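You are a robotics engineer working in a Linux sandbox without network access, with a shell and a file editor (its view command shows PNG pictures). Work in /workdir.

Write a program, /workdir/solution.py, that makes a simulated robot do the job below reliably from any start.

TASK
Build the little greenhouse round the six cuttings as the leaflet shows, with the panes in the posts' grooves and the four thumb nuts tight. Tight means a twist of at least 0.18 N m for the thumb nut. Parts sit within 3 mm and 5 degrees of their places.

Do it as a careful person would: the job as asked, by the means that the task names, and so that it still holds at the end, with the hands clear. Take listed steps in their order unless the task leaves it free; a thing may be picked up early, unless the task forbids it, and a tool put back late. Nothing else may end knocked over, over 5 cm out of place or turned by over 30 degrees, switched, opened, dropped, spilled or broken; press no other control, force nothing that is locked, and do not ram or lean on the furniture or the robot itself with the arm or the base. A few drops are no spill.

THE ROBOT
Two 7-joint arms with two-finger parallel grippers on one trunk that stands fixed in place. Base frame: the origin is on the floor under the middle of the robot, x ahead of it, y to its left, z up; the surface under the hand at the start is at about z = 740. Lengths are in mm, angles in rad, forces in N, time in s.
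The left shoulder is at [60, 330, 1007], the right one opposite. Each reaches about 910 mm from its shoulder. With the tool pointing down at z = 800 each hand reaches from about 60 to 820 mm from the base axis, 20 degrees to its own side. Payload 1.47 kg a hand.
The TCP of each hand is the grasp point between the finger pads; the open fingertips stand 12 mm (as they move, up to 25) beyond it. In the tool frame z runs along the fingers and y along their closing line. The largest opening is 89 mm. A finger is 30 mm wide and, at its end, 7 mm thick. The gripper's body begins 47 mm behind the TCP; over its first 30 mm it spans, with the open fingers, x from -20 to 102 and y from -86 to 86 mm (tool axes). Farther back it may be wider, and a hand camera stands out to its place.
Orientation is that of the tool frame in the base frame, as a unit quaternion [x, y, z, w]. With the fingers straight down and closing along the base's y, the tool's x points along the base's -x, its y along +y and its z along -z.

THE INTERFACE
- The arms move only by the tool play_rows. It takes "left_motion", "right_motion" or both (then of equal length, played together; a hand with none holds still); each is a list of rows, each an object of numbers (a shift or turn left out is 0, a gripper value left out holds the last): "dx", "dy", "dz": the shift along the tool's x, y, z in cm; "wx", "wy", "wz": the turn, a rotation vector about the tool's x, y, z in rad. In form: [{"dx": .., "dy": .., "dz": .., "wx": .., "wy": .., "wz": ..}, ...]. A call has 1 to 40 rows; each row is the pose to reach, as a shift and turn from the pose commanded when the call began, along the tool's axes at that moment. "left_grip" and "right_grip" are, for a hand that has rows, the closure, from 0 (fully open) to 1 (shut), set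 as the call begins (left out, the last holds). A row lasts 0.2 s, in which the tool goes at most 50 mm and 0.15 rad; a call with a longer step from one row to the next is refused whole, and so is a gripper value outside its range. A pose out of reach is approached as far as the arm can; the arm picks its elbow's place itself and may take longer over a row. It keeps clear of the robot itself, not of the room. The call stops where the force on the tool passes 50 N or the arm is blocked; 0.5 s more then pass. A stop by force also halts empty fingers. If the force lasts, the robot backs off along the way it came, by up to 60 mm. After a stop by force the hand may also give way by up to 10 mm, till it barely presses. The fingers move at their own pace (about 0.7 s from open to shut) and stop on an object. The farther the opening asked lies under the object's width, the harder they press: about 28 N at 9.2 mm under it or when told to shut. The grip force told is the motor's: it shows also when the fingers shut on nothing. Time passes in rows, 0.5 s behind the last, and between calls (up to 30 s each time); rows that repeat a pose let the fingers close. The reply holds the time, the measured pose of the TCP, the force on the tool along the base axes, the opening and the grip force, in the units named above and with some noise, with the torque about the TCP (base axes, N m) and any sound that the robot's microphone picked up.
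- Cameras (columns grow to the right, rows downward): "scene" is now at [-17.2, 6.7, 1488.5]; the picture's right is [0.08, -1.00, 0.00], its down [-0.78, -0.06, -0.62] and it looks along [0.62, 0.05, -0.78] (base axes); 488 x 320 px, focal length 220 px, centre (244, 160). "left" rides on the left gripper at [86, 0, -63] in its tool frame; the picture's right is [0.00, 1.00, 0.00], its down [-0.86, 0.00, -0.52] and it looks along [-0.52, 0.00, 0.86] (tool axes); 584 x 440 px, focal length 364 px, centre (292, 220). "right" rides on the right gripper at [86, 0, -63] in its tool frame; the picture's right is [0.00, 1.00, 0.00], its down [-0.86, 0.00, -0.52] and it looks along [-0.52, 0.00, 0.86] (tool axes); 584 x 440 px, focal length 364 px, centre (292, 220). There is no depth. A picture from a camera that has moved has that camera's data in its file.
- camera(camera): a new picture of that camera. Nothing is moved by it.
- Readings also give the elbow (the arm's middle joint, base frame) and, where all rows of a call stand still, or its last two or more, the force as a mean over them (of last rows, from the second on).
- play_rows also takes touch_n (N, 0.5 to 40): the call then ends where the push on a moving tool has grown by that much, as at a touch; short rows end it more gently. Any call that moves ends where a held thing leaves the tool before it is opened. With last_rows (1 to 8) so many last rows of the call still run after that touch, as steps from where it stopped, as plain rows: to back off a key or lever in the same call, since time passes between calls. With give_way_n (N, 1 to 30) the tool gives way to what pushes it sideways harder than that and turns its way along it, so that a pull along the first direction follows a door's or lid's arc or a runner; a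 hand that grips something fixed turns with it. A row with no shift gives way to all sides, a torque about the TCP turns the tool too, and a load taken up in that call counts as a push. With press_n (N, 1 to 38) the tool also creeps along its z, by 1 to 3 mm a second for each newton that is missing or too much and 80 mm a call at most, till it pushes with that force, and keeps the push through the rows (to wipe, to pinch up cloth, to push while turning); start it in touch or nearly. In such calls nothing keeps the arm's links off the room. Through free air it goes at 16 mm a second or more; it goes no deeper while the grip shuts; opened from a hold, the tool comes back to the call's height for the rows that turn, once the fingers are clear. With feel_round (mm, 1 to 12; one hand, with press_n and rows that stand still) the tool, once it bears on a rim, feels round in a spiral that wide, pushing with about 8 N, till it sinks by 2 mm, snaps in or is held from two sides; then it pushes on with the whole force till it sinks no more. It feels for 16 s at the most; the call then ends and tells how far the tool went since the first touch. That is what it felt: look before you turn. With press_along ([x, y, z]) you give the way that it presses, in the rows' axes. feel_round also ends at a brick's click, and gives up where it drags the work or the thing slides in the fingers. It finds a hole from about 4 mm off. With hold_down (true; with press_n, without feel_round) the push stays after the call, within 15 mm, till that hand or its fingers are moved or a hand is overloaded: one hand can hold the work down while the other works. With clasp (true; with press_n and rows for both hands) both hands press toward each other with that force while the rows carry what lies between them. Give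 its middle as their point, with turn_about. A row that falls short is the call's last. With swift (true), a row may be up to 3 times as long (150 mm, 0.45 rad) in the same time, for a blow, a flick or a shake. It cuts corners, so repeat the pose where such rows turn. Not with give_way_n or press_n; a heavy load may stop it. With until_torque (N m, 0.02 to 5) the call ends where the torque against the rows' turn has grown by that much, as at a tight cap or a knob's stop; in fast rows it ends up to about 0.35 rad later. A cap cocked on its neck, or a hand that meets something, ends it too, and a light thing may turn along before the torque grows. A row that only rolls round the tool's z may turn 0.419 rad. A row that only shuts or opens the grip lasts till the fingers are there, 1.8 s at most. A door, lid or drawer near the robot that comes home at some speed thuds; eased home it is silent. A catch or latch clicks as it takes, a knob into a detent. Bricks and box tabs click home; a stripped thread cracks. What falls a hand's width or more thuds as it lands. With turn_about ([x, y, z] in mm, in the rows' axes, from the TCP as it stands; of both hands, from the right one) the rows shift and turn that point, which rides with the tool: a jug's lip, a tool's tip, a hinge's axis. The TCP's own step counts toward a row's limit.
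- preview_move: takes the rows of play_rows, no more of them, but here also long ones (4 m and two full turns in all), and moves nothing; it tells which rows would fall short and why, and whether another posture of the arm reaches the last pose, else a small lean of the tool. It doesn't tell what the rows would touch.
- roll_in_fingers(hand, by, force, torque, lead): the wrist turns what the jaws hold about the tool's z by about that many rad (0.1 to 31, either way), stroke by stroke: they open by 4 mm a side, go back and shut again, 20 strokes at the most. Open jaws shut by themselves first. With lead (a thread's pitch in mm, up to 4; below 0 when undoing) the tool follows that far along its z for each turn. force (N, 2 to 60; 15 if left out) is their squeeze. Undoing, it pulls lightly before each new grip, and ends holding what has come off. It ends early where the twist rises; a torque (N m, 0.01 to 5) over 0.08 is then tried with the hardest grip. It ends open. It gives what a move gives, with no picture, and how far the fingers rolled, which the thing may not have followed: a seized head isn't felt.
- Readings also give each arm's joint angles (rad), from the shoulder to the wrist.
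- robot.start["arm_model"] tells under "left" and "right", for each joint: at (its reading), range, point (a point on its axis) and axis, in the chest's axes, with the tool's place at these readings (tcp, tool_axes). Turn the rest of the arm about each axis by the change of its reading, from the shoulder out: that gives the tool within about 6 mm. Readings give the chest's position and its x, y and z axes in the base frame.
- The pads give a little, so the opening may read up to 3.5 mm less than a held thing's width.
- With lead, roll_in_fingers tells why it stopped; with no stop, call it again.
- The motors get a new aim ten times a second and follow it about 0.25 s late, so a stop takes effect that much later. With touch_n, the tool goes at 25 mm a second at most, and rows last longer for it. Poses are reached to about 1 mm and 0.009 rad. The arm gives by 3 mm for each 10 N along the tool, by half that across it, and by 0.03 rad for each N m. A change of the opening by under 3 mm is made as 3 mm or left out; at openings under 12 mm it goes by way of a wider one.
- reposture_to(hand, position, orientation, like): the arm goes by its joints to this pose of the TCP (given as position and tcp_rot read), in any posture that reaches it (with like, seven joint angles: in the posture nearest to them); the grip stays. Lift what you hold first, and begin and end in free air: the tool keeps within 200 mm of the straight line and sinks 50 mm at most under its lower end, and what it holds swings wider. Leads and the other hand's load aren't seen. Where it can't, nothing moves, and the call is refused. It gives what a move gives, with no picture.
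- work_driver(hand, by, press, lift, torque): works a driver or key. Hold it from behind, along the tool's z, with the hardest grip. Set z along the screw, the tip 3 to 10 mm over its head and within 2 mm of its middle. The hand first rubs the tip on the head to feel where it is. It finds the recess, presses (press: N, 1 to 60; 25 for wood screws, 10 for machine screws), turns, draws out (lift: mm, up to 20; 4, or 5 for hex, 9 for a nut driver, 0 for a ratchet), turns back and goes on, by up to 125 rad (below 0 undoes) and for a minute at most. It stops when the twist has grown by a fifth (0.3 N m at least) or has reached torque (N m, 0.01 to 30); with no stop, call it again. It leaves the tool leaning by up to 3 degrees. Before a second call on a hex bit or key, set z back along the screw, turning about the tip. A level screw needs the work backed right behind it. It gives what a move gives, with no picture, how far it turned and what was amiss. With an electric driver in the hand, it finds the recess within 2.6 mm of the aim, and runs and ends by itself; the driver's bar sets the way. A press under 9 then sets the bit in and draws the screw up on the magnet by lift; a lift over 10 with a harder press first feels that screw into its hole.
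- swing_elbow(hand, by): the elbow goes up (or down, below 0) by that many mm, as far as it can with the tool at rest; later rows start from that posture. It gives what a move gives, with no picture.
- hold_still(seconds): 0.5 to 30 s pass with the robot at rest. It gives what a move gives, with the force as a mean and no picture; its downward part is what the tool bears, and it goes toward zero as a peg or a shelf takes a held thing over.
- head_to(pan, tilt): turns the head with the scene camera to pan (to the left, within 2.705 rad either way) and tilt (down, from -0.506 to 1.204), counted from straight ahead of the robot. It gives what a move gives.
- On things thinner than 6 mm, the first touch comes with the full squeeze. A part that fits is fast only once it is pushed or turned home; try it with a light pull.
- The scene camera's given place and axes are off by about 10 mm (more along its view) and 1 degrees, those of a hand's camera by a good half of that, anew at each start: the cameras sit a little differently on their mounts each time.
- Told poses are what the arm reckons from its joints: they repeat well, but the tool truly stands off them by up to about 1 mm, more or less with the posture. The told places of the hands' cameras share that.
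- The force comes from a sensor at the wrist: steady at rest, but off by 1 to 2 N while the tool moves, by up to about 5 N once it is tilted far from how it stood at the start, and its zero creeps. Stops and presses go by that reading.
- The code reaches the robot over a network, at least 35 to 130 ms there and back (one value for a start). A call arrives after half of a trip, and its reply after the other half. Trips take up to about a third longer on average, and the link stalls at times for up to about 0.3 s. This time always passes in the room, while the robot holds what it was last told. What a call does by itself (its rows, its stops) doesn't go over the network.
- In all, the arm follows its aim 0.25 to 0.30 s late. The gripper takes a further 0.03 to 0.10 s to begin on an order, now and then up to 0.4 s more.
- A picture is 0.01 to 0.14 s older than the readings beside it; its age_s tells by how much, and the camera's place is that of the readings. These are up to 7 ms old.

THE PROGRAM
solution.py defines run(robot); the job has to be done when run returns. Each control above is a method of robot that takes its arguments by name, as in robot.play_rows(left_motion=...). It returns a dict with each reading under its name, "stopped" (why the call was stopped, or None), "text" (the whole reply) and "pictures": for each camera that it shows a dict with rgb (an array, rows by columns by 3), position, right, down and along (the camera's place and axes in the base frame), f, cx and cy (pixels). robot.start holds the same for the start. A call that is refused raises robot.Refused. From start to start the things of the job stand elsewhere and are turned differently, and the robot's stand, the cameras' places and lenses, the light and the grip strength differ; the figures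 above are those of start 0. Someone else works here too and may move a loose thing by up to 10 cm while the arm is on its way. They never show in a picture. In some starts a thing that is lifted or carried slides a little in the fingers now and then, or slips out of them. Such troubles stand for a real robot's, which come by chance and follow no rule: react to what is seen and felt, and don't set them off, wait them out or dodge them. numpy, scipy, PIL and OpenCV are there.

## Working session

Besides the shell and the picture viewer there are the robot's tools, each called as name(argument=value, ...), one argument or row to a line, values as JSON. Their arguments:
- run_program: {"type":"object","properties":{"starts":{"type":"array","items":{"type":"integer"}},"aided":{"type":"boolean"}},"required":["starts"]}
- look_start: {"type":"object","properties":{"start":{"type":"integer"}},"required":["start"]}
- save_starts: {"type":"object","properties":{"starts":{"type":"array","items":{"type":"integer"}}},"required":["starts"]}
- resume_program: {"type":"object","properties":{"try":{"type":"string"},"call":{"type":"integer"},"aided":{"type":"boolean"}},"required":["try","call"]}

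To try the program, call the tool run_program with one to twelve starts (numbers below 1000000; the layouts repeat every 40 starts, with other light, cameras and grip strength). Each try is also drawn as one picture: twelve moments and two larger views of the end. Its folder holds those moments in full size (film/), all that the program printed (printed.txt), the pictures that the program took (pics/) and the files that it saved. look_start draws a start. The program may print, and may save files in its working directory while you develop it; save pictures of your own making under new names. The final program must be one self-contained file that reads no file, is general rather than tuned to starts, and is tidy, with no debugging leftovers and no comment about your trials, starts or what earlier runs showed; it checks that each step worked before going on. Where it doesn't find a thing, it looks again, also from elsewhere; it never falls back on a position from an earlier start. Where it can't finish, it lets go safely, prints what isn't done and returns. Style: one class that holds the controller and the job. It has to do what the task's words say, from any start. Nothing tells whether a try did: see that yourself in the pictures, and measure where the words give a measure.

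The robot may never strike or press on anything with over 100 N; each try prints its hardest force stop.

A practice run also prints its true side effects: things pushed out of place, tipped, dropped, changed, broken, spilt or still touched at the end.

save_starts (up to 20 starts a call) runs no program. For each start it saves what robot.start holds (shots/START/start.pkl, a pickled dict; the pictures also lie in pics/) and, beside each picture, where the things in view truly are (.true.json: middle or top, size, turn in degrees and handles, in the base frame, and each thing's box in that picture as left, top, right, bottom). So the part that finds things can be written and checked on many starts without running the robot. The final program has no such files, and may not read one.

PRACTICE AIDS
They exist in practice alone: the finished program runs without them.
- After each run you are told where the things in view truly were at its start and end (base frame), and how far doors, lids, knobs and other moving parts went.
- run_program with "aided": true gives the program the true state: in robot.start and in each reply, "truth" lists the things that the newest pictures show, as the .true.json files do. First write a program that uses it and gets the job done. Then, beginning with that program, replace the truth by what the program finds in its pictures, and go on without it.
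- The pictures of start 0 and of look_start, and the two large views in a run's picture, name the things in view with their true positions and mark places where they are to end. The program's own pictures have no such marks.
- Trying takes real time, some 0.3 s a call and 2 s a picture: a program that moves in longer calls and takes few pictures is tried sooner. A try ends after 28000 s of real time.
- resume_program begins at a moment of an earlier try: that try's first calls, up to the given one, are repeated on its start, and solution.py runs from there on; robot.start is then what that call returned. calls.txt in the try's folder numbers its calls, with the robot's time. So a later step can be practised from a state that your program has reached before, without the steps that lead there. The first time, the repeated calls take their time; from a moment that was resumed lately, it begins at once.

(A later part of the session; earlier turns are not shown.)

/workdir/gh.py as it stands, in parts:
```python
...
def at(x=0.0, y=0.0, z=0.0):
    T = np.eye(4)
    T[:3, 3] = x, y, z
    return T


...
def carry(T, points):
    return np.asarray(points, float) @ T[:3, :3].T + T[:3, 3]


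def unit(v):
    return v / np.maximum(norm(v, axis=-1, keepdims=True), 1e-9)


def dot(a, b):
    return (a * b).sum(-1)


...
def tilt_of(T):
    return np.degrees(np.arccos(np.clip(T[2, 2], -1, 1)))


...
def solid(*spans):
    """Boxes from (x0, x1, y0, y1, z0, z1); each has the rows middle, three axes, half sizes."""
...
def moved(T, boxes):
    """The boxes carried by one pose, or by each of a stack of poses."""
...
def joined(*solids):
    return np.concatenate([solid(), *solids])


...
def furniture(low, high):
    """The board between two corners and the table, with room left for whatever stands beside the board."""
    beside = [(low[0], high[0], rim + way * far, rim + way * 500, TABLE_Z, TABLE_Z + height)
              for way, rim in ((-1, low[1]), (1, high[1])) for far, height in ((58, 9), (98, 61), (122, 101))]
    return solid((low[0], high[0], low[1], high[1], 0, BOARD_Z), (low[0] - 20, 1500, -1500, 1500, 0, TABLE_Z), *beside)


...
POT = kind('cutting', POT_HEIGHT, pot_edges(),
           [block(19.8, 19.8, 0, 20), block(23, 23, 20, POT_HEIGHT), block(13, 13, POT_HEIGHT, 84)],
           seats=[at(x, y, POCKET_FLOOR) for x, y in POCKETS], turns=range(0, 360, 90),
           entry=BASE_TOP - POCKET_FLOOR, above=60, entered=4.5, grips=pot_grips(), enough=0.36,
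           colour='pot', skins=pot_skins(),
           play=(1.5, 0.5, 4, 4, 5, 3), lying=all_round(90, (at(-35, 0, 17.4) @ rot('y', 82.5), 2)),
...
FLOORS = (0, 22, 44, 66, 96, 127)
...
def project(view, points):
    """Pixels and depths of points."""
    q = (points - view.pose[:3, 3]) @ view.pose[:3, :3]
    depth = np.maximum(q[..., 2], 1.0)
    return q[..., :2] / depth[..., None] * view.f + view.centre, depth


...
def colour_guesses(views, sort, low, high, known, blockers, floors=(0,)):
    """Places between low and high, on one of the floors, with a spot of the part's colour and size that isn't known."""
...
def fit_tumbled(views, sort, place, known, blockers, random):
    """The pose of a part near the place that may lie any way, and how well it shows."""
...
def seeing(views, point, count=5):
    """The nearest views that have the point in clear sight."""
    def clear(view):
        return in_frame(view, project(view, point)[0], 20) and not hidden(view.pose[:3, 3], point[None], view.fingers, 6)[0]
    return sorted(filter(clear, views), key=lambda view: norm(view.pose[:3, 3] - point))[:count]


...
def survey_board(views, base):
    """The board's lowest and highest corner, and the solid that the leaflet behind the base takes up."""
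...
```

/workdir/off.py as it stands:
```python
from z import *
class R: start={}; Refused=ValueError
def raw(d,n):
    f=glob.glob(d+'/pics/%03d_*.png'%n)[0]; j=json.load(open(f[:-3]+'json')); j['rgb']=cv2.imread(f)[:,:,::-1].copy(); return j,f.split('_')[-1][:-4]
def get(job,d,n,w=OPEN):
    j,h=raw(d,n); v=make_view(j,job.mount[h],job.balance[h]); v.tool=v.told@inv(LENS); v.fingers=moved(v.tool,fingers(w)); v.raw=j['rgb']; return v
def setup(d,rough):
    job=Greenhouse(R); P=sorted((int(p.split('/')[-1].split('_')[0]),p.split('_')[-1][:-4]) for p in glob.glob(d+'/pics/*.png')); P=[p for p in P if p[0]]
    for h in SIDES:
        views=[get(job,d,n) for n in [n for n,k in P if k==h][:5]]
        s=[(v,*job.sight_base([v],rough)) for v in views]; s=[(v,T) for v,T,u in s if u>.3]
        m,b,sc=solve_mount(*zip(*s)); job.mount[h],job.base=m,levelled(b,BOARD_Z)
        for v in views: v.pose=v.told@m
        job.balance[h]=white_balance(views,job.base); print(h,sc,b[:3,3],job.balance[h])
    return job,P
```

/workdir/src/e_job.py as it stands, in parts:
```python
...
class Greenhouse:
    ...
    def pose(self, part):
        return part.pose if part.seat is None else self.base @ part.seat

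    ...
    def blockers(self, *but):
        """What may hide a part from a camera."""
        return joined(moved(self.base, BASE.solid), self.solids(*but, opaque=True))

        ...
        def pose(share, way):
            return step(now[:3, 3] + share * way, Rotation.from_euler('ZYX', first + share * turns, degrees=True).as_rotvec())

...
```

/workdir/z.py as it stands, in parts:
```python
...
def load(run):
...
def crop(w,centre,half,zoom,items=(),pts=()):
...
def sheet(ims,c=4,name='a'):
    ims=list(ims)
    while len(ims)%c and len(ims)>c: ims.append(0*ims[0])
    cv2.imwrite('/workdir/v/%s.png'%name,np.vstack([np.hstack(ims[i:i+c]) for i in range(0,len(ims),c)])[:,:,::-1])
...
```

View /workdir/v/a.png

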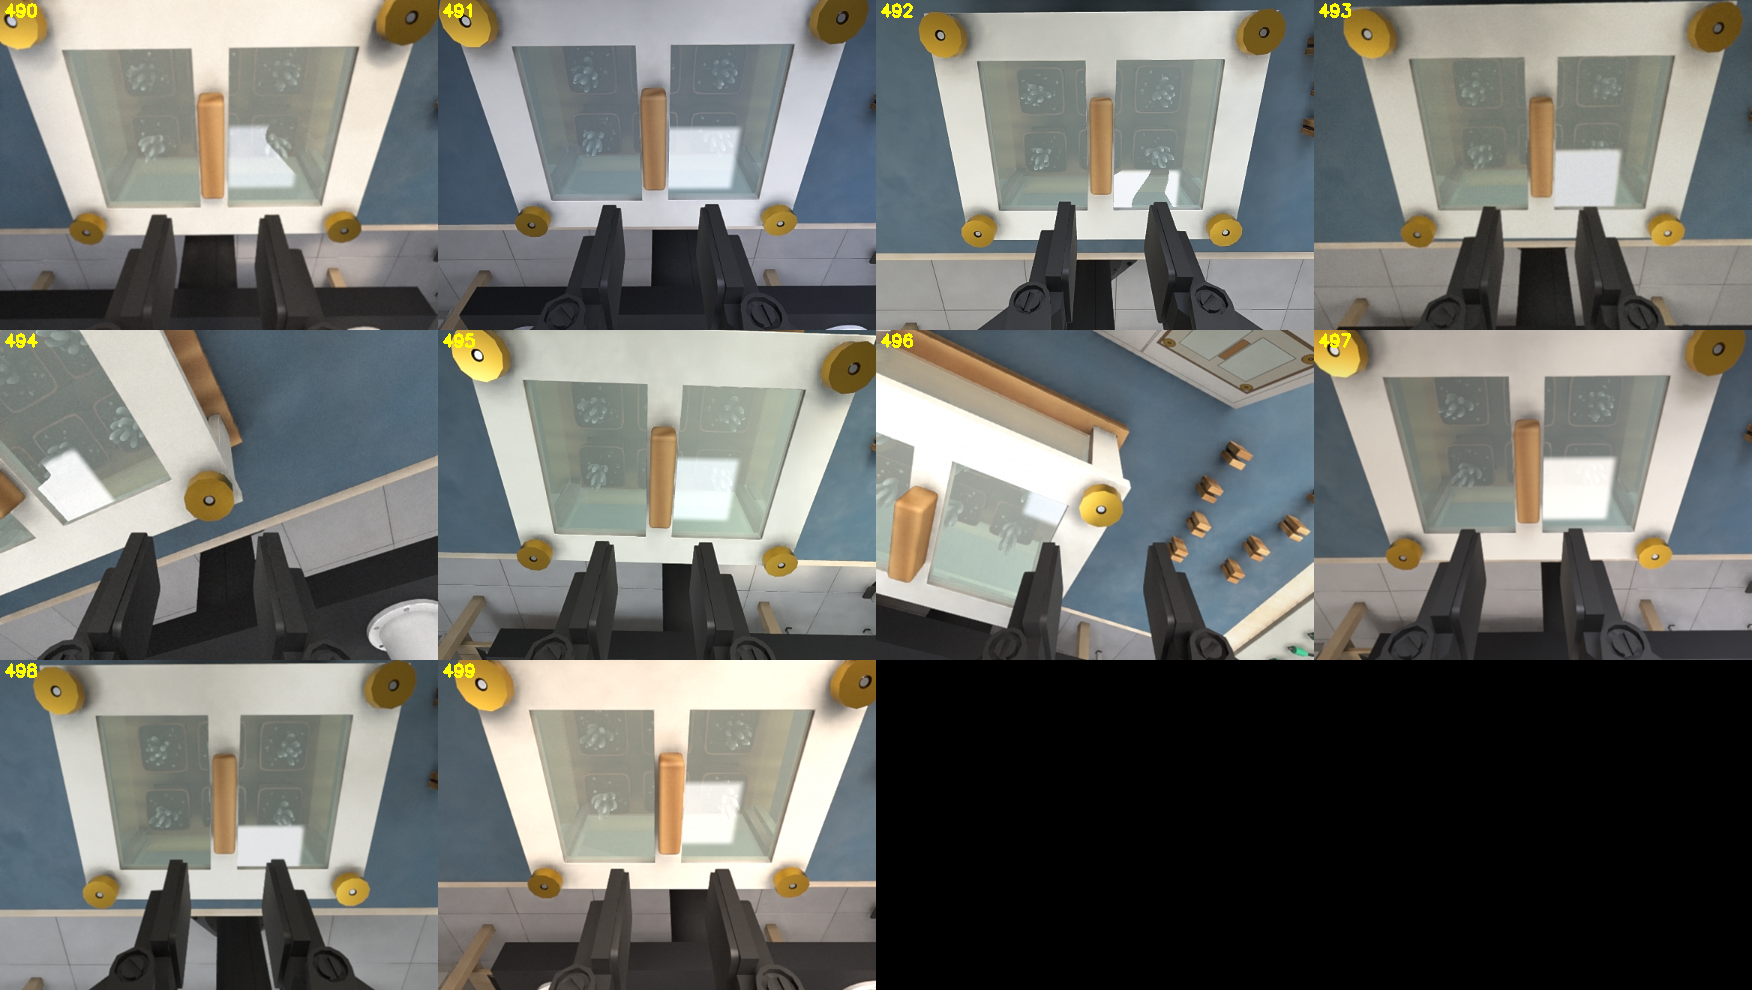

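View /workdir/runs/063_start492/film.png

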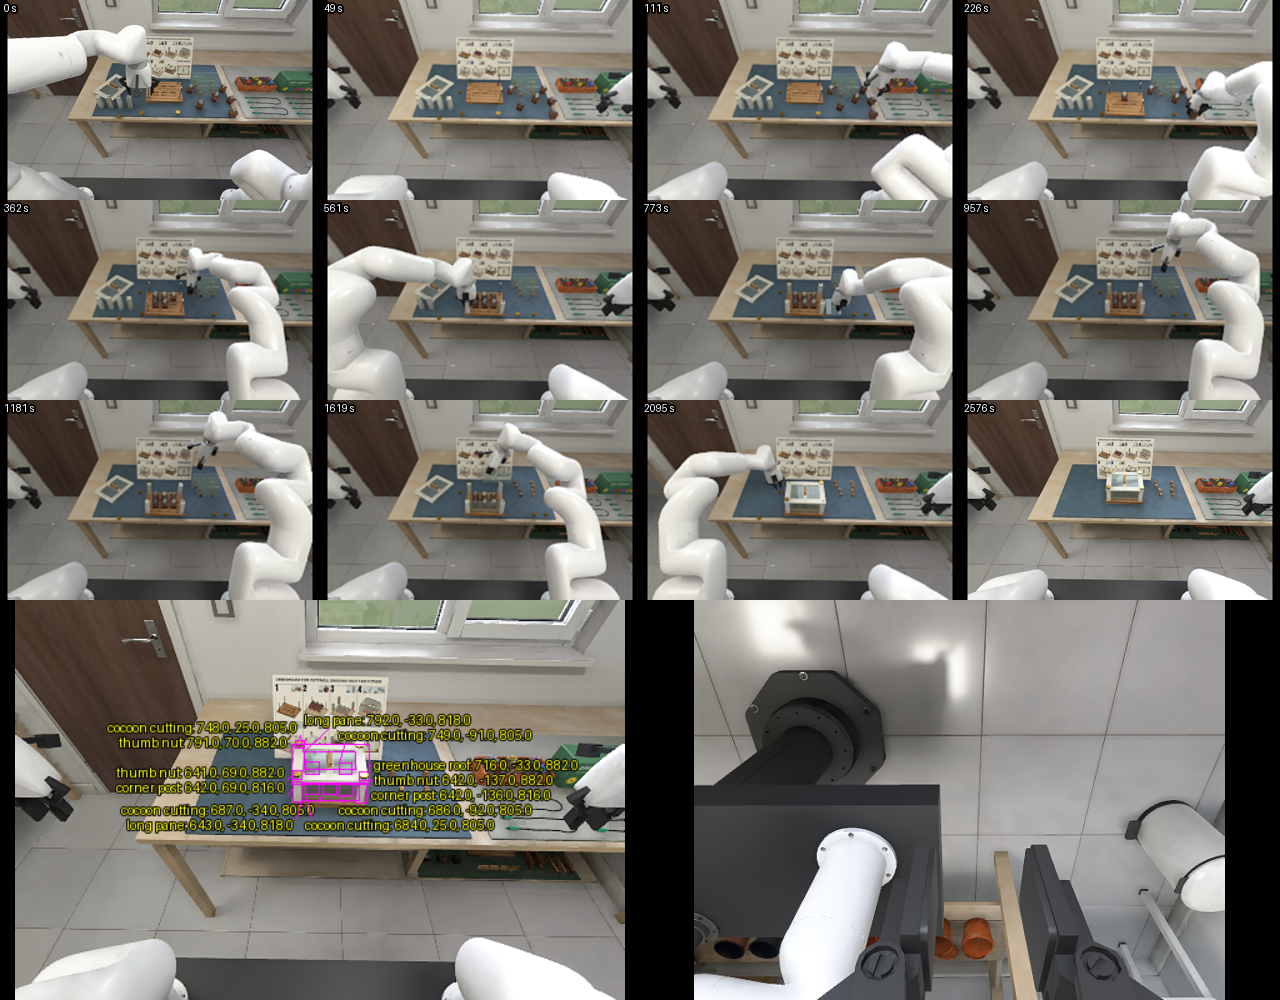

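run_program(
  starts=[500,503,504,506,508,509,511,514,516,517],
)

```text
start 500: the program ran to its end; ended at 1685 s after 629 calls; force stops 0; side effects: none; picture: runs/064_start500/film.png
truly, at the start (base frame, mm): cocoon cutting middle [424.0, -66.0, 791.0], turned 130.0 degrees; cocoon cutting middle [380.0, -396.0, 791.0], turned -75.0 degrees; cocoon cutting middle [458.0, -565.0, 785.0], turned 51.0 degrees; cocoon cutting middle [768.0, -355.0, 791.0], turned -70.0 degrees; cocoon cutting middle [435.0, -262.0, 791.0], turned 17.0 degrees; cocoon cutting middle [461.0, -385.0, 791.0], turned 106.0 degrees; corner post middle [430.0, 320.0, 799.0], turned 0.0 degrees; corner post middle [430.0, 258.0, 799.0], turned -180.0 degrees; corner post middle [430.0, 196.0, 799.0], turned -90.0 degrees; corner post middle [430.0, 134.0, 799.0], turned 90.0 degrees; long pane middle [685.0, -385.0, 796.0], turned -90.0 degrees; long pane middle [640.0, -385.0, 796.0], turned -90.0 degrees; short pane middle [595.0, -385.0, 796.0], turned -90.0 degrees; short pane middle [550.0, -385.0, 796.0], turned -90.0 degrees; greenhouse roof middle [585.0, 300.0, 765.0], turned 89.0 degrees; thumb nut middle [373.0, -225.0, 755.0], turned -70.0 degrees
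truly, at the end (base frame, mm): cocoon cutting middle [597.0, -85.0, 805.0], turned 180.0 degrees; cocoon cutting middle [597.0, -142.0, 805.0], turned 0.0 degrees; cocoon cutting middle [535.0, -141.0, 805.0], turned 90.0 degrees; cocoon cutting middle [596.0, -25.0, 805.0], turned 0.0 degrees; cocoon cutting middle [534.0, -85.0, 805.0], turned 0.0 degrees; cocoon cutting middle [532.0, -27.0, 805.0], turned -180.0 degrees; corner post middle [640.0, -187.0, 816.0], turned 90.0 degrees; corner post middle [489.0, 18.0, 816.0], turned -89.0 degrees; corner post middle [491.0, -188.0, 816.0], turned 0.0 degrees; long pane middle [640.0, -85.0, 818.0], turned 90.0 degrees; long pane middle [490.0, -84.0, 818.0], turned 90.0 degrees; short pane middle [564.0, 18.0, 818.0], turned 0.0 degrees; short pane middle [566.0, -188.0, 818.0], turned 1.0 degrees; greenhouse roof middle [564.0, -84.0, 882.0], turned 90.0 degrees; thumb nut middle [489.0, 18.0, 882.0], turned 49.0 degrees; thumb nut middle [490.0, -188.0, 882.0], turned 143.0 degrees
The greenhouse is built and its four nuts are tight.

start 503: the program ran to its end; ended at 1927 s after 739 calls; force stops 0; side effects: none; picture: runs/064_start503/film.png
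truly, at the start (base frame, mm): cocoon cutting middle [381.0, -441.0, 791.0], turned 76.0 degrees; cocoon cutting middle [465.0, -543.0, 773.0], turned -5.0 degrees; cocoon cutting middle [378.0, -372.0, 791.0], turned 107.0 degrees; cocoon cutting middle [503.0, -272.0, 791.0], turned -65.0 degrees; cocoon cutting middle [483.0, -340.0, 791.0], turned -90.0 degrees; cocoon cutting middle [372.0, -181.0, 791.0], turned -14.0 degrees; corner post middle [430.0, 370.0, 799.0], turned 0.0 degrees; corner post middle [430.0, 308.0, 799.0], turned -180.0 degrees; corner post middle [430.0, 246.0, 799.0], turned -90.0 degrees; corner post middle [430.0, 184.0, 799.0], turned 90.0 degrees; long pane middle [685.0, -335.0, 796.0], turned -90.0 degrees; long pane middle [640.0, -335.0, 796.0], turned -90.0 degrees; short pane middle [595.0, -335.0, 796.0], turned -90.0 degrees; short pane middle [550.0, -335.0, 796.0], turned -90.0 degrees; greenhouse roof middle [585.0, 326.0, 765.0], turned 74.0 degrees; thumb nut middle [476.0, 120.0, 755.0], turned -95.0 degrees
truly, at the end (base frame, mm): cocoon cutting middle [532.0, -93.0, 805.0], turned -180.0 degrees; cocoon cutting middle [595.0, -92.0, 805.0], turned 0.0 degrees; cocoon cutting middle [532.0, 22.0, 805.0], turned -180.0 degrees; cocoon cutting middle [533.0, -34.0, 805.0], turned 0.0 degrees; cocoon cutting middle [595.0, 24.0, 805.0], turned 0.0 degrees; corner post middle [490.0, -138.0, 816.0], turned 1.0 degrees; corner post middle [489.0, 68.0, 816.0], turned -91.0 degrees; long pane middle [639.0, -34.0, 818.0], turned 90.0 degrees; long pane middle [488.0, -35.0, 818.0], turned 90.0 degrees; short pane middle [565.0, -137.0, 818.0], turned 1.0 degrees; greenhouse roof middle [564.0, -35.0, 882.0],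 turned 90.0 degrees; thumb nut middle [640.0, -137.0, 882.0], turned 61.0 degrees; thumb nut middle [489.0, 68.0, 882.0], turned -17.0 degrees; thumb nut middle [490.0, -138.0, 882.0], turned -13.0 degrees; tube end middle [395.0, -619.0, 755.0], turned 48.0 degrees; drip tube middle [417.0, -744.0, 752.0]
Setback: a cutting is not where it was
Setback: a long pane slipped out
Setback: a thumb nut slipped out
Setback: a thumb nut is not where it was
The greenhouse is built and its four nuts are tight.

start 504: the program ran to its end; ended at 2308 s after 917 calls; force stops 0; side effects: none; picture: runs/064_start504/film.png
truly, at the start (base frame, mm): cocoon cutting middle [528.0, -313.0, 791.0], turned -126.0 degrees; cocoon cutting middle [524.0, -72.0, 791.0], turned -169.0 degrees; cocoon cutting middle [745.0, -413.0, 785.0], turned 30.0 degrees; cocoon cutting middle [543.0, 65.0, 791.0], turned 128.0 degrees; cocoon cutting middle [605.0, -326.0, 791.0], turned -5.0 degrees; cocoon cutting middle [648.0, -410.0, 786.0], turned 44.0 degrees; corner post middle [580.0, 470.0, 799.0], turned 0.0 degrees; corner post middle [580.0, 408.0, 799.0], turned -180.0 degrees; corner post middle [580.0, 346.0, 799.0], turned -90.0 degrees; corner post middle [580.0, 284.0, 799.0], turned 90.0 degrees; long pane middle [835.0, -235.0, 796.0], turned -90.0 degrees; long pane middle [790.0, -235.0, 796.0], turned -90.0 degrees; short pane middle [745.0, -235.0, 796.0], turned -90.0 degrees; short pane middle [700.0, -235.0, 796.0], turned -90.0 degrees; greenhouse roof middle [818.0, 432.0, 765.0], turned -165.0 degrees; thumb nut middle [502.0, 324.0, 750.0], turned -26.0 degrees
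truly, at the end (base frame, mm): cocoon cutting middle [684.0, 122.0, 805.0], turned 0.0 degrees; cocoon cutting middle [684.0, 6.0, 805.0], turned 180.0 degrees; cocoon cutting middle [747.0, 122.0, 805.0], turned 0.0 degrees; cocoon cutting middle [686.0, 64.0, 805.0], turned 180.0 degrees; cocoon cutting middle [747.0, 64.0, 805.0], turned 0.0 degrees; cocoon cutting middle [748.0, 7.0, 805.0], turned 90.0 degrees; corner post middle [641.0, -39.0, 816.0], turned 2.0 degrees; corner post middle [641.0, 167.0, 816.0], turned -89.0 degrees; long pane middle [791.0, 64.0, 818.0], turned -90.0 degrees; long pane middle [641.0, 64.0, 818.0], turned 90.0 degrees; short pane middle [716.0, 168.0, 818.0], turned -180.0 degrees; short pane middle [716.0, -38.0, 818.0], turned 180.0 degrees; greenhouse roof middle [716.0, 65.0, 882.0], turned 90.0 degrees; thumb nut middle [791.0, 167.0, 882.0], turned -128.0 degrees; thumb nut middle [791.0, -39.0, 882.0], turned 122.0 degrees; thumb nut middle [641.0, 167.0, 882.0], turned 134.0 degrees
Setback: a post slipped out
Setback: a long pane slipped out
Setback: a long pane is not where it was
Setback: a long pane slipped out
The greenhouse is built and its four nuts are tight.

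start 506: the program ran to its end; ended at 1640 s after 614 calls; force stops 0; side effects: none; picture: runs/064_start506/film.png
truly, at the start (base frame, mm): cocoon cutting middle [582.0, -65.0, 791.0], turned -176.0 degrees; cocoon cutting middle [424.0, -21.0, 791.0], turned 180.0 degrees; cocoon cutting middle [521.0, -362.0, 782.0], turned -161.0 degrees; cocoon cutting middle [388.0, -164.0, 791.0], turned 99.0 degrees; cocoon cutting middle [388.0, -261.0, 791.0], turned 128.0 degrees; cocoon cutting middle [781.0, -169.0, 791.0], turned -38.0 degrees; corner post middle [430.0, 520.0, 799.0], turned 0.0 degrees; corner post middle [430.0, 458.0, 799.0], turned -180.0 degrees; corner post middle [430.0, 396.0, 799.0], turned -90.0 degrees; corner post middle [430.0, 334.0, 799.0], turned 90.0 degrees; long pane middle [685.0, -185.0, 796.0], turned -90.0 degrees; long pane middle [640.0, -185.0, 796.0], turned -90.0 degrees; short pane middle [595.0, -185.0, 796.0], turned -90.0 degrees; short pane middle [550.0, -185.0, 796.0], turned -90.0 degrees; greenhouse roof middle [601.0, 491.0, 765.0], turned -127.0 degrees; thumb nut middle [351.0, 157.0, 748.0], turned 21.0 degrees
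truly, at the end (base frame, mm): cocoon cutting middle [534.0, 58.0, 805.0], turned 180.0 degrees; cocoon cutting middle [532.0, 175.0, 805.0], turned -90.0 degrees; cocoon cutting middle [596.0, 58.0, 805.0], turned -90.0 degrees; cocoon cutting middle [534.0, 115.0, 805.0], turned 180.0 degrees; cocoon cutting middle [596.0, 115.0, 805.0], turned 180.0 degrees; cocoon cutting middle [596.0, 173.0, 805.0], turned 90.0 degrees; corner post middle [489.0, 13.0, 816.0], turned 0.0 degrees; corner post middle [489.0, 220.0, 816.0], turned -90.0 degrees; long pane middle [641.0, 116.0, 818.0], turned 90.0 degrees; long pane middle [489.0, 117.0, 818.0], turned -90.0 degrees; greenhouse roof middle [565.0, 116.0, 882.0], turned -90.0 degrees; thumb nut middle [489.0, 13.0, 882.0], turned -54.0 degrees; thumb nut middle [490.0, 219.0, 882.0], turned 73.0 degrees; tube end middle [395.0, -469.0, 755.0], turned 48.0 degrees; drip tube middle [417.0, -594.0, 752.0]; drip tube middle [505.0, -594.0, 752.0]
The greenhouse is built and its four nuts are tight.

start 508: the program ran to its end; ended at 1957 s after 711 calls; force stops 0; side effects: none; picture: runs/064_start508/film.png
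truly, at the start (base frame, mm): cocoon cutting middle [477.0, -101.0, 791.0], turned 72.0 degrees; cocoon cutting middle [514.0, -429.0, 763.0], turned 14.0 degrees; cocoon cutting middle [368.0, 15.0, 791.0], turned 99.0 degrees; cocoon cutting middle [388.0, -231.0, 791.0], turned -138.0 degrees; cocoon cutting middle [767.0, -237.0, 791.0], turned 3.0 degrees; cocoon cutting middle [595.0, -376.0, 791.0], turned -24.0 degrees; corner post middle [430.0, 470.0, 799.0], turned 0.0 degrees; corner post middle [430.0, 408.0, 799.0], turned -180.0 degrees; corner post middle [430.0, 346.0, 799.0], turned -90.0 degrees; corner post middle [430.0, 284.0, 799.0], turned 90.0 degrees; long pane middle [685.0, -235.0, 796.0], turned -90.0 degrees; long pane middle [640.0, -235.0, 796.0], turned -90.0 degrees; short pane middle [595.0, -235.0, 796.0], turned -90.0 degrees; short pane middle [550.0, -235.0, 796.0], turned -90.0 degrees; greenhouse roof middle [609.0, 455.0, 765.0], turned -37.0 degrees; thumb nut middle [353.0, 406.0, 752.0], turned -71.0 degrees
truly, at the end (base frame, mm): cocoon cutting middle [534.0, 7.0, 805.0], turned 90.0 degrees; cocoon cutting middle [596.0, 123.0, 805.0], turned 90.0 degrees; cocoon cutting middle [533.0, 65.0, 805.0], turned -180.0 degrees; cocoon cutting middle [532.0, 124.0, 805.0], turned 90.0 degrees; cocoon cutting middle [596.0, 8.0, 805.0], turned 180.0 degrees; corner post middle [489.0, -38.0, 816.0], turned 1.0 degrees; corner post middle [489.0, 168.0, 816.0], turned -90.0 degrees; long pane middle [639.0, 64.0, 818.0], turned 90.0 degrees; long pane middle [489.0, 66.0, 818.0], turned -90.0 degrees; short pane middle [564.0, 169.0, 818.0], turned 0.0 degrees; greenhouse roof middle [564.0, 65.0, 882.0], turned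 -90.0 degrees; thumb nut middle [489.0, 168.0, 882.0], turned 175.0 degrees; thumb nut middle [639.0, 168.0, 882.0], turned -42.0 degrees; thumb nut middle [639.0, -38.0, 882.0], turned 35.0 degrees; thumb nut middle [489.0, -38.0, 882.0], turned 141.0 degrees; tube end middle [395.0, -519.0, 755.0], turned 48.0 degrees
Setback: a cutting slipped out
Setback: the right hand did not arrive (no clear way)
The greenhouse is built and its four nuts are tight.

start 509: the program ran to its end; ended at 415 s after 243 calls; force stops 0; side effects: none; picture: runs/064_start509/film.png
truly, at the start (base frame, mm): cocoon cutting middle [494.0, 1.0, 791.0], turned 145.0 degrees; cocoon cutting middle [486.0, -289.0, 791.0], turned 55.0 degrees; cocoon cutting middle [698.0, -457.0, 791.0], turned 178.0 degrees; cocoon cutting middle [575.0, -231.0, 791.0], turned 99.0 degrees; cocoon cutting middle [879.0, -299.0, 791.0], turned -34.0 degrees; cocoon cutting middle [597.0, -463.0, 791.0], turned -55.0 degrees; corner post middle [530.0, 370.0, 799.0], turned 0.0 degrees; corner post middle [530.0, 308.0, 799.0], turned -180.0 degrees; corner post middle [530.0, 246.0, 799.0], turned -90.0 degrees; corner post middle [530.0, 184.0, 799.0], turned 90.0 degrees; long pane middle [785.0, -335.0, 796.0], turned -90.0 degrees; long pane middle [740.0, -335.0, 796.0], turned -90.0 degrees; short pane middle [695.0, -335.0, 796.0], turned -90.0 degrees; short pane middle [650.0, -335.0, 796.0], turned -90.0 degrees; greenhouse roof middle [695.0, 265.0, 765.0], turned -90.0 degrees; thumb nut middle [451.0, -117.0, 750.0], turned -163.0 degrees
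truly, at the end (base frame, mm): cocoon cutting middle [583.0, -35.0, 805.0], turned 180.0 degrees; cocoon cutting middle [644.0, -93.0, 805.0], turned 180.0 degrees; cocoon cutting middle [582.0, -92.0, 805.0], turned 0.0 degrees; cocoon cutting middle [644.0, -35.0, 805.0], turned 89.0 degrees; cocoon cutting middle [879.0, -299.0, 791.0], turned -34.0 degrees; cocoon cutting middle [583.0, 24.0, 805.0], turned 0.0 degrees; corner post middle [530.0, 370.0, 799.0], turned 0.0 degrees; corner post middle [530.0, 308.0, 799.0], turned -180.0 degrees; corner post middle [530.0, 246.0, 799.0], turned -90.0 degrees; corner post middle [530.0, 184.0, 799.0], turned 90.0 degrees; long pane middle [785.0, -335.0, 796.0], turned -90.0 degrees; long pane middle [740.0, -335.0, 796.0], turned -90.0 degrees; short pane middle [695.0, -335.0, 796.0], turned -90.0 degrees; short pane middle [650.0, -335.0, 796.0], turned -90.0 degrees; greenhouse roof middle [695.0, 265.0, 765.0], turned -90.0 degrees; thumb nut middle [451.0, -117.0, 750.0], turned -163.0 degrees
Setback: no hand can take the next part
Setback: no hand can take the next part
Setback: no hand can take the next part
Setback: no hand can take the next part
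Setback: no hand can take the next part
Setback: no hand can take the next part
Setback: no hand can take the next part
Setback: no hand can take the next part
Setback: no hand can take the next part
Setback: no hand can take the next part
Setback: no hand can take the next part
Setback: no hand can take the next part
Setback: no hand can take the next part
Setback: no hand can take the next part
Setback: no hand can take the next part
Setback: no hand can take the next part
Setback: no hand can take the next part
Stopped: no hand can take the next part
Not done: 1 x cutting
Not done: 4 x post
Not done: 2 x short pane
Not done: 2 x long pane
Not done: 1 x roof
Not done: 4 x thumb nut

start 511: the program ran to its end; ended at 2805 s after 1107 calls; force stops 0; side effects: none; picture: runs/064_start511/film.png
truly, at the start (base frame, mm): cocoon cutting middle [413.0, -290.0, 791.0], turned -136.0 degrees; cocoon cutting middle [469.0, -369.0, 791.0], turned 75.0 degrees; cocoon cutting middle [382.0, -411.0, 791.0], turned -18.0 degrees; cocoon cutting middle [420.0, 8.0, 791.0], turned 67.0 degrees; cocoon cutting middle [767.0, -333.0, 791.0], turned 89.0 degrees; cocoon cutting middle [560.0, -407.0, 791.0], turned -170.0 degrees; corner post middle [430.0, 420.0, 799.0], turned 0.0 degrees; corner post middle [430.0, 358.0, 799.0], turned -180.0 degrees; corner post middle [430.0, 296.0, 799.0], turned -90.0 degrees; corner post middle [430.0, 234.0, 799.0], turned 90.0 degrees; long pane middle [685.0, -285.0, 796.0], turned -90.0 degrees; long pane middle [640.0, -285.0, 796.0], turned -90.0 degrees; short pane middle [595.0, -285.0, 796.0], turned -90.0 degrees; short pane middle [550.0, -285.0, 796.0], turned -90.0 degrees; greenhouse roof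 middle [604.0, 396.0, 765.0], turned 135.0 degrees; thumb nut middle [522.0, 200.0, 755.0], turned -5.0 degrees
truly, at the end (base frame, mm): cocoon cutting middle [532.0, -42.0, 805.0], turned 179.0 degrees; cocoon cutting middle [596.0, 16.0, 805.0], turned 89.0 degrees; cocoon cutting middle [594.0, -42.0, 805.0], turned 89.0 degrees; cocoon cutting middle [534.0, 16.0, 805.0], turned 89.0 degrees; cocoon cutting middle [534.0, 74.0, 805.0], turned 179.0 degrees; cocoon cutting middle [598.0, 74.0, 805.0], turned -1.0 degrees; corner post middle [488.0, -86.0, 816.0], turned 1.0 degrees; corner post middle [641.0, 118.0, 816.0], turned 179.0 degrees; corner post middle [491.0, 120.0, 816.0], turned -91.0 degrees; long pane middle [641.0, 14.0, 818.0], turned 89.0 degrees; long pane middle [490.0, 18.0, 818.0], turned -91.0 degrees; short pane middle [567.0, 120.0, 818.0], turned 179.0 degrees; short pane middle [565.0, -88.0, 818.0], turned 179.0 degrees; greenhouse roof middle [565.0, 16.0, 882.0], turned 89.0 degrees; thumb nut middle [488.0, -86.0, 882.0], turned -134.0 degrees; thumb nut middle [491.0, 120.0, 882.0], turned 82.0 degrees
Setback: a cutting is not where it was
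Setback: a short pane slipped out
Setback: a long pane slipped out
Setback: a thumb nut slipped out
Setback: a thumb nut lies the other way up
Setback: a thumb nut slipped out
Setback: a thumb nut lies the other way up
Setback: a thumb nut was not gripped
Setback: a thumb nut lies the other way up
Setback: a thumb nut was not gripped
Setback: a thumb nut lies the other way up
Setback: a thumb nut was not gripped
Setback: a thumb nut lies the other way up
Setback: a thumb nut slipped out
Setback: a thumb nut lies the other way up
Setback: a thumb nut lies the other way up
The greenhouse is built and its four nuts are tight.

start 514: the program ran to its end; ended at 1719 s after 662 calls; force stops 0; side effects: none; picture: runs/064_start514/film.png
truly, at the start (base frame, mm): cocoon cutting middle [659.0, -322.0, 791.0], turned 87.0 degrees; cocoon cutting middle [459.0, 43.0, 791.0], turned -145.0 degrees; cocoon cutting middle [462.0, -327.0, 791.0], turned 131.0 degrees; cocoon cutting middle [595.0, -71.0, 791.0], turned 114.0 degrees; cocoon cutting middle [514.0, -125.0, 791.0], turned 96.0 degrees; cocoon cutting middle [541.0, -217.0, 791.0], turned 123.0 degrees; corner post middle [480.0, 520.0, 799.0], turned 0.0 degrees; corner post middle [480.0, 458.0, 799.0], turned -180.0 degrees; corner post middle [480.0, 396.0, 799.0], turned -90.0 degrees; corner post middle [480.0, 334.0, 799.0], turned 90.0 degrees; long pane middle [735.0, -185.0, 796.0], turned -90.0 degrees; long pane middle [690.0, -185.0, 796.0], turned -90.0 degrees; short pane middle [645.0, -185.0, 796.0], turned -90.0 degrees; short pane middle [600.0, -185.0, 796.0], turned -90.0 degrees; greenhouse roof middle [645.0, 415.0, 765.0], turned -90.0 degrees; thumb nut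 middle [484.0, 226.0, 755.0], turned -81.0 degrees
truly, at the end (base frame, mm): cocoon cutting middle [645.0, 116.0, 805.0], turned -180.0 degrees; cocoon cutting middle [583.0, 115.0, 805.0], turned -180.0 degrees; cocoon cutting middle [583.0, 172.0, 805.0], turned -180.0 degrees; cocoon cutting middle [645.0, 174.0, 805.0], turned -180.0 degrees; cocoon cutting middle [584.0, 56.0, 805.0], turned 90.0 degrees; cocoon cutting middle [647.0, 58.0, 805.0], turned 90.0 degrees; corner post middle [540.0, 12.0, 816.0], turned -1.0 degrees; corner post middle [690.0, 218.0, 816.0], turned -180.0 degrees; corner post middle [539.0, 218.0, 816.0], turned -90.0 degrees; long pane middle [690.0, 115.0, 818.0], turned -90.0 degrees; long pane middle [540.0, 116.0, 818.0], turned -90.0 degrees; short pane middle [615.0, 218.0, 818.0], turned 180.0 degrees; short pane middle [615.0, 11.0, 818.0], turned -180.0 degrees; greenhouse roof middle [614.0, 114.0, 882.0], turned -90.0 degrees; thumb nut middle [540.0, 12.0, 882.0], turned -146.0 degrees; thumb nut middle [690.0, 12.0, 882.0], turned -28.0 degrees
Setback: a cutting is not where it was
The greenhouse is built and its four nuts are tight.

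start 516: the program ran to its end; ended at 1882 s after 700 calls; force stops 0; side effects: none; picture: runs/064_start516/film.png
truly, at the start (base frame, mm): cocoon cutting middle [404.0, -443.0, 763.0], turned 178.0 degrees; cocoon cutting middle [541.0, -132.0, 791.0], turned 1.0 degrees; cocoon cutting middle [379.0, -195.0, 791.0], turned 169.0 degrees; cocoon cutting middle [379.0, -85.0, 791.0], turned -137.0 degrees; cocoon cutting middle [739.0, -306.0, 791.0], turned -163.0 degrees; cocoon cutting middle [488.0, -442.0, 763.0], turned 90.0 degrees; corner post middle [430.0, 470.0, 799.0], turned 0.0 degrees; corner post middle [430.0, 408.0, 799.0], turned -180.0 degrees; corner post middle [430.0, 346.0, 799.0], turned -90.0 degrees; corner post middle [430.0, 284.0, 799.0], turned 90.0 degrees; long pane middle [685.0, -235.0, 796.0], turned -90.0 degrees; long pane middle [640.0, -235.0, 796.0], turned -90.0 degrees; short pane middle [595.0, -235.0, 796.0], turned -90.0 degrees; short pane middle [550.0, -235.0, 796.0], turned -90.0 degrees; greenhouse roof middle [616.0, 451.0, 765.0], turned 49.0 degrees; thumb nut middle [658.0, 259.0, 755.0], turned -22.0 degrees
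truly, at the end (base frame, mm): cocoon cutting middle [596.0, 125.0, 805.0], turned -90.0 degrees; cocoon cutting middle [532.0, 125.0, 805.0], turned 0.0 degrees; cocoon cutting middle [532.0, 8.0, 805.0], turned 180.0 degrees; cocoon cutting middle [533.0, 67.0, 805.0], turned 180.0 degrees; cocoon cutting middle [596.0, 67.0, 805.0], turned 180.0 degrees; cocoon cutting middle [594.0, 8.0, 805.0], turned 180.0 degrees; corner post middle [489.0, -37.0, 816.0], turned 0.0 degrees; corner post middle [639.0, 169.0, 816.0], turned 180.0 degrees; corner post middle [490.0, 170.0, 816.0], turned -91.0 degrees; long pane middle [639.0, 65.0, 818.0], turned 90.0 degrees; long pane middle [489.0, 66.0, 818.0], turned -90.0 degrees; greenhouse roof middle [565.0, 66.0, 882.0], turned 90.0 degrees; thumb nut middle [640.0, 169.0, 882.0], turned -102.0 degrees; thumb nut middle [489.0, -36.0, 882.0], turned 168.0 degrees; thumb nut middle [490.0, 170.0, 882.0], turned 66.0 degrees; thumb nut middle [639.0, -37.0, 882.0], turned 36.0 degrees
Setback: the left hand did not arrive (out of reach)
Setback: a thumb nut is not where it was
The greenhouse is built and its four nuts are tight.

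start 517: the program ran to its end; ended at 3476 s after 2050 calls; force stops 0; side effects: none; picture: runs/064_start517/film.png
truly, at the start (base frame, mm): cocoon cutting middle [477.0, -328.0, 791.0], turned -15.0 degrees; cocoon cutting middle [478.0, -241.0, 791.0], turned 25.0 degrees; cocoon cutting middle [548.0, -429.0, 763.0], turned -82.0 degrees; cocoon cutting middle [582.0, -210.0, 791.0], turned -21.0 degrees; cocoon cutting middle [677.0, -117.0, 791.0], turned -51.0 degrees; cocoon cutting middle [629.0, -433.0, 771.0], turned 74.0 degrees; corner post middle [530.0, 470.0, 799.0], turned 0.0 degrees; corner post middle [530.0, 408.0, 799.0], turned -180.0 degrees; corner post middle [530.0, 346.0, 799.0], turned -90.0 degrees; corner post middle [530.0, 284.0, 799.0], turned 90.0 degrees; long pane middle [785.0, -235.0, 796.0], turned -90.0 degrees; long pane middle [740.0, -235.0, 796.0], turned -90.0 degrees; short pane middle [695.0, -235.0, 796.0], turned -90.0 degrees; short pane middle [650.0, -235.0, 796.0], turned -90.0 degrees; greenhouse roof middle [708.0, 412.0, 765.0], turned -179.0 degrees; thumb nut middle [480.0, 163.0, 755.0], turned 44.0 degrees
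truly, at the end (base frame, mm): cocoon cutting middle [632.0, 66.0, 805.0], turned 0.0 degrees; cocoon cutting middle [569.0, 67.0, 805.0], turned 0.0 degrees; cocoon cutting middle [570.0, 9.0, 805.0], turned 90.0 degrees; cocoon cutting middle [569.0, 124.0, 805.0], turned 91.0 degrees; cocoon cutting middle [632.0, 9.0, 805.0], turned -90.0 degrees; cocoon cutting middle [634.0, -431.0, 763.0], turned 69.0 degrees; corner post middle [530.0, 470.0, 799.0], turned 0.0 degrees; corner post middle [530.0, 408.0, 799.0], turned -180.0 degrees; corner post middle [530.0, 346.0, 799.0], turned -90.0 degrees; corner post middle [530.0, 284.0, 799.0], turned 90.0 degrees; long pane middle [785.0, -235.0, 796.0], turned -90.0 degrees; long pane middle [740.0, -235.0, 796.0], turned -90.0 degrees; short pane middle [695.0, -235.0, 796.0], turned -90.0 degrees; short pane middle [650.0, -235.0, 796.0], turned -90.0 degrees; greenhouse roof middle [708.0, 412.0, 765.0], turned -179.0 degrees; thumb nut middle [480.0, 163.0, 755.0], turned 44.0 degrees
Setback: a cutting was not found
Setback: a cutting was not found
Setback: a cutting was not found
Setback: a cutting was not found
Setback: a cutting was not found
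Setback: a cutting was not found
Setback: a cutting was not found
Setback: a cutting was not found
Setback: a cutting was not found
Setback: a cutting was not found
Setback: a cutting was not found
Setback: a cutting was not found
Setback: a cutting was not found
Setback: a cutting was not found
Setback: a cutting was not found
Setback: a cutting was not found
Setback: a cutting was not found
Stopped: a cutting was not found
Not done: 1 x cutting
Not done: 4 x post
Not done: 2 x short pane
Not done: 2 x long pane
Not done: 1 x roof
Not done: 4 x thumb nut
```

```bash
cd /workdir; cat > t57.py <<'EOF'
from off import *
d='runs/064_start517'; job,P=setup(d,at(665,65,749))
job.base_home=job.base
L=[n for n,h in P if h=='left'][:10]; Rr=[n for n,h in P if h=='right'][:10]
views=[get(job,d,n) for n in L[:1]+L[5:]+Rr[:1]+Rr[5:]]
low,high,leaflet=survey_board(views,job.base); job.board,job.fixtures=(low,high),joined(leaflet,furniture(low,high)); print(low,high)
place=np.array([637,-425,765.]); groups=[]; last=-99
for n,h in P:
    j=json.load(open(glob.glob(d+'/pics/%03d_*.json'%n)[0])); q=place-j['position']
    if h!='scene' and norm(q)<270 and dot(unit(q),np.array(j['along']))>.97:
        if n-last>6: groups.append([])
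        groups[-1].append(n); last=n
print([g[0] for g in groups][:40], len(groups))
ims=[]
for g in [g for g in groups if len(g)>2][:6:2]+groups[-1:]:
    V=[get(job,d,n) for n in g[:5]]
    T,s,l=fit_tumbled(V,POT,place,solid(),job.blockers(),job.random); print(g,carry(T,[0,0,42]),tilt_of(T),s,l)
    ims+=[crop(v,project(v,place)[0],(70,70),2,[(POT.edges[::2],T)]) for v in V]; ims+=[0*ims[0]]*(5-len(V))
V=[get(job,d,n) for n,h in P[-110:] if h!='scene']
V=[v for v in V if v.pose[2,2]<-.9 and v.pose[2,3]>1050][-16:]
l,h=low-45,high+95; l[1]-=50
print(len(V),np.round(colour_guesses(V,POT,l,h,moved([at(600,66,749)@s for s in POT.seats],POT.solid),job.blockers(),FLOORS)))
print(np.round(colour_guesses(views,POT,l,h,solid(),job.blockers())))
ims=ims or [0*crop(views[0],np.array([9,9]),(70,70),2)]
ims+=[crop(v,project(v,place)[0],(70,70),2) for v in seeing(V,place)]
sheet(ims,5)
EOF
python3 t57.py
```

```text
left 0.41868241775875914 [665.64  64.38 749.53] [0.97 1.   1.01]
right 0.26523891846194153 [665.46  65.33 748.76] [0.95 1.   1.03]
[ 460.68 -378.67] [1017.46  513.33]
[81, 174, 384, 482, 582, 703, 803, 914, 1034, 1133, 1231, 1340, 1427, 1668, 1766, 1875, 1960, 2080] 18
[81, 84, 86, 88, 91] [ 629.44 -432.21  771.1 ] 69.04792650200264 0.43213348979582494 0.08216747309480774
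[384, 386, 388, 390, 392] [ 634.7  -430.77  762.8 ] 81.95662386047533 0.49430220798144214 -0.15177729122153202
[582, 584, 586, 588, 590] [ 634.67 -430.9   762.64] 82.05651617030193 0.4943808752327359 0.05641989668702281
[2080, 2082, 2084, 2086, 2088] [ 634.74 -430.9   762.94] 81.66918470486546 0.5116720672028201 -0.2216628583452208
16 [[ 628. -398.  765.]
 [ 600.   10.  787.]
 [ 638. -302.  892.]
 [ 600.   66.  787.]
 [ 752. -474.  861.]
 [ 530.  128.  765.]
 [ 848.   18.  809.]
 [ 530.   70.  765.]
 [ 530.   12.  765.]]
[[ 674. -116.  765.]
 [ 592. -210.  765.]
 [ 536. -404.  765.]
 [ 488. -240.  765.]
 [ 486. -324.  765.]
 [ 612. -412.  765.]
 [ 864.   10.  765.]]
```

```bash
cd /workdir; grep -h "move cutting\|study cut\|add cutting" runs/059_start429/log.txt | cut -c1-140; grep -n "def pot_grips" -A16 src/b_parts.py; grep -n "^def grip" -A14 src/b_parts.py; sed -n '/^POT = /,/^POST/p' src/b_parts.py
```

```text
50 83s  add cutting True [213.68 -263.74 -0.06] 0.03 err [-0.9 0.6 -0.1] yaw 0 tilt 0/0
50 83s  add cutting True [33.11 -421.3 -0.32] 0.02 err [-0.5 1. -0.3] yaw 0 tilt 0/0
50 83s  add cutting True [-67.72 -427.46 -0.15] 0.01 err [-0.3 0.8 -0.1] yaw 1 tilt 0/0
50 83s  add cutting True [-170.81 35.62 0.92] 0.08 err [-0.3 -0.1 0.9] yaw -0 tilt 0/0
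50 83s  add cutting True [-90. -195.37 0.59] 0.09 err [-0.6 0.9 0.6] yaw 0 tilt 0/0
50 83s  add cutting True [-178.63 -254.14 0.35] 0.02 err [-0.2 0.2 0.4] yaw -1 tilt 0/0
82 152s  add cutting True [246.4 -296.74 0.95] 0.03 err [-0.6 0.7 0.1] yaw -0 tilt 0/0
199:def pot_grips():
200-    """Ways to hold a pot by its rim; the rough ones are for a pot that lies where the hand has to lean to reach it."""
201-    sides, top = range(0, 360, 90), (0, 0, POT_HEIGHT)
202-    square = itertools.product(sides, range(-80, 81, 5), (18, 9))
203-    askew = itertools.product(sides, range(0, 66, 5), (0, 12, -12, 22, -22, 30, -30),
204-                              ((11, 0), (11, 12), (11, -12), (7, 6), (7, -6)))
205-    lying = itertools.product(sides, np.outer((1, -1), range(50, 131, 10)).flat, (0, 12, -12, 22, -22), ((12, 0), (3, 0)))
206-    grips = [grip(top, side, lean, 46.0, (18 - depth) / 10, depth) for side, lean, depth in square]
207-    for rough, (side, lean, turn, (depth, shift)) in [*zip(itertools.repeat(False), askew), *zip(itertools.repeat(True), lying)]:
208-        if turn or shift or rough:
209-            cost = (2 + (12 - depth) / 3 if rough else 12.5 - depth) + (turn / 12) ** 2 + abs(shift) / 6
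210-            grips.append(grip((0, 0, POT_HEIGHT - 4 * rough), side, lean, 46.0, cost, depth, shift, rot('z', turn), rough))
211-            grips[-1].span *= np.cos(np.radians(turn)) + abs(np.sin(np.radians(turn)))
212-    return grips
213-
214-
215-def post_grips():
187:def grip(point, side, lean, width, cost=0.0, depth=12.0, shift=0.0, skew=np.eye(4), rough=False):
188-    """A way to hold a part: the tool turned to a side and leaning, its tips a depth beyond the point.
189-
190-    The tool may come at the part askew, and the closing pads then turn it square.
191-    Its span is how wide the part is between the pads as the tool comes at it, and its width how wide once they have shut.
192-    A rough grip serves only to set the part down where it can be taken better.
193-    """
194-    tool = at(*point) @ rot('z', side) @ rot('y', -lean) @ DOWN @ at(x=shift, z=depth - fingertip(width))
195-    return SimpleNamespace(tool=about(point, skew) @ tool, in_hand=inv(tool), width=width, span=width, lean=lean,
196-                           cost=cost, square=np.allclose(skew, np.eye(4)), rough=rough)
197-
198-
199-def pot_grips():
200-    """Ways to hold a pot by its rim; the rough ones are for a pot that lies where the hand has to lean to reach it."""
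201-    sides, top = range(0, 360, 90), (0, 0, POT_HEIGHT)
POT = kind('cutting', POT_HEIGHT, pot_edges(),
           [block(19.8, 19.8, 0, 20), block(23, 23, 20, POT_HEIGHT), block(13, 13, POT_HEIGHT, 84)],
           seats=[at(x, y, POCKET_FLOOR) for x, y in POCKETS], turns=range(0, 360, 90),
           entry=BASE_TOP - POCKET_FLOOR, above=60, entered=4.5, grips=pot_grips(), enough=0.36,
           colour='pot', skins=pot_skins(),
           play=(1.5, 0.5, 4, 4, 5, 3), lying=all_round(90, (at(-35, 0, 17.4) @ rot('y', 82.5), 2)),
           stands=all_round(90, (about((17, 0, 0), rot('y', 10)), 2)))
POST = kind('post', 100, post_edges(), [block(12, 12, 0, 100)],
```

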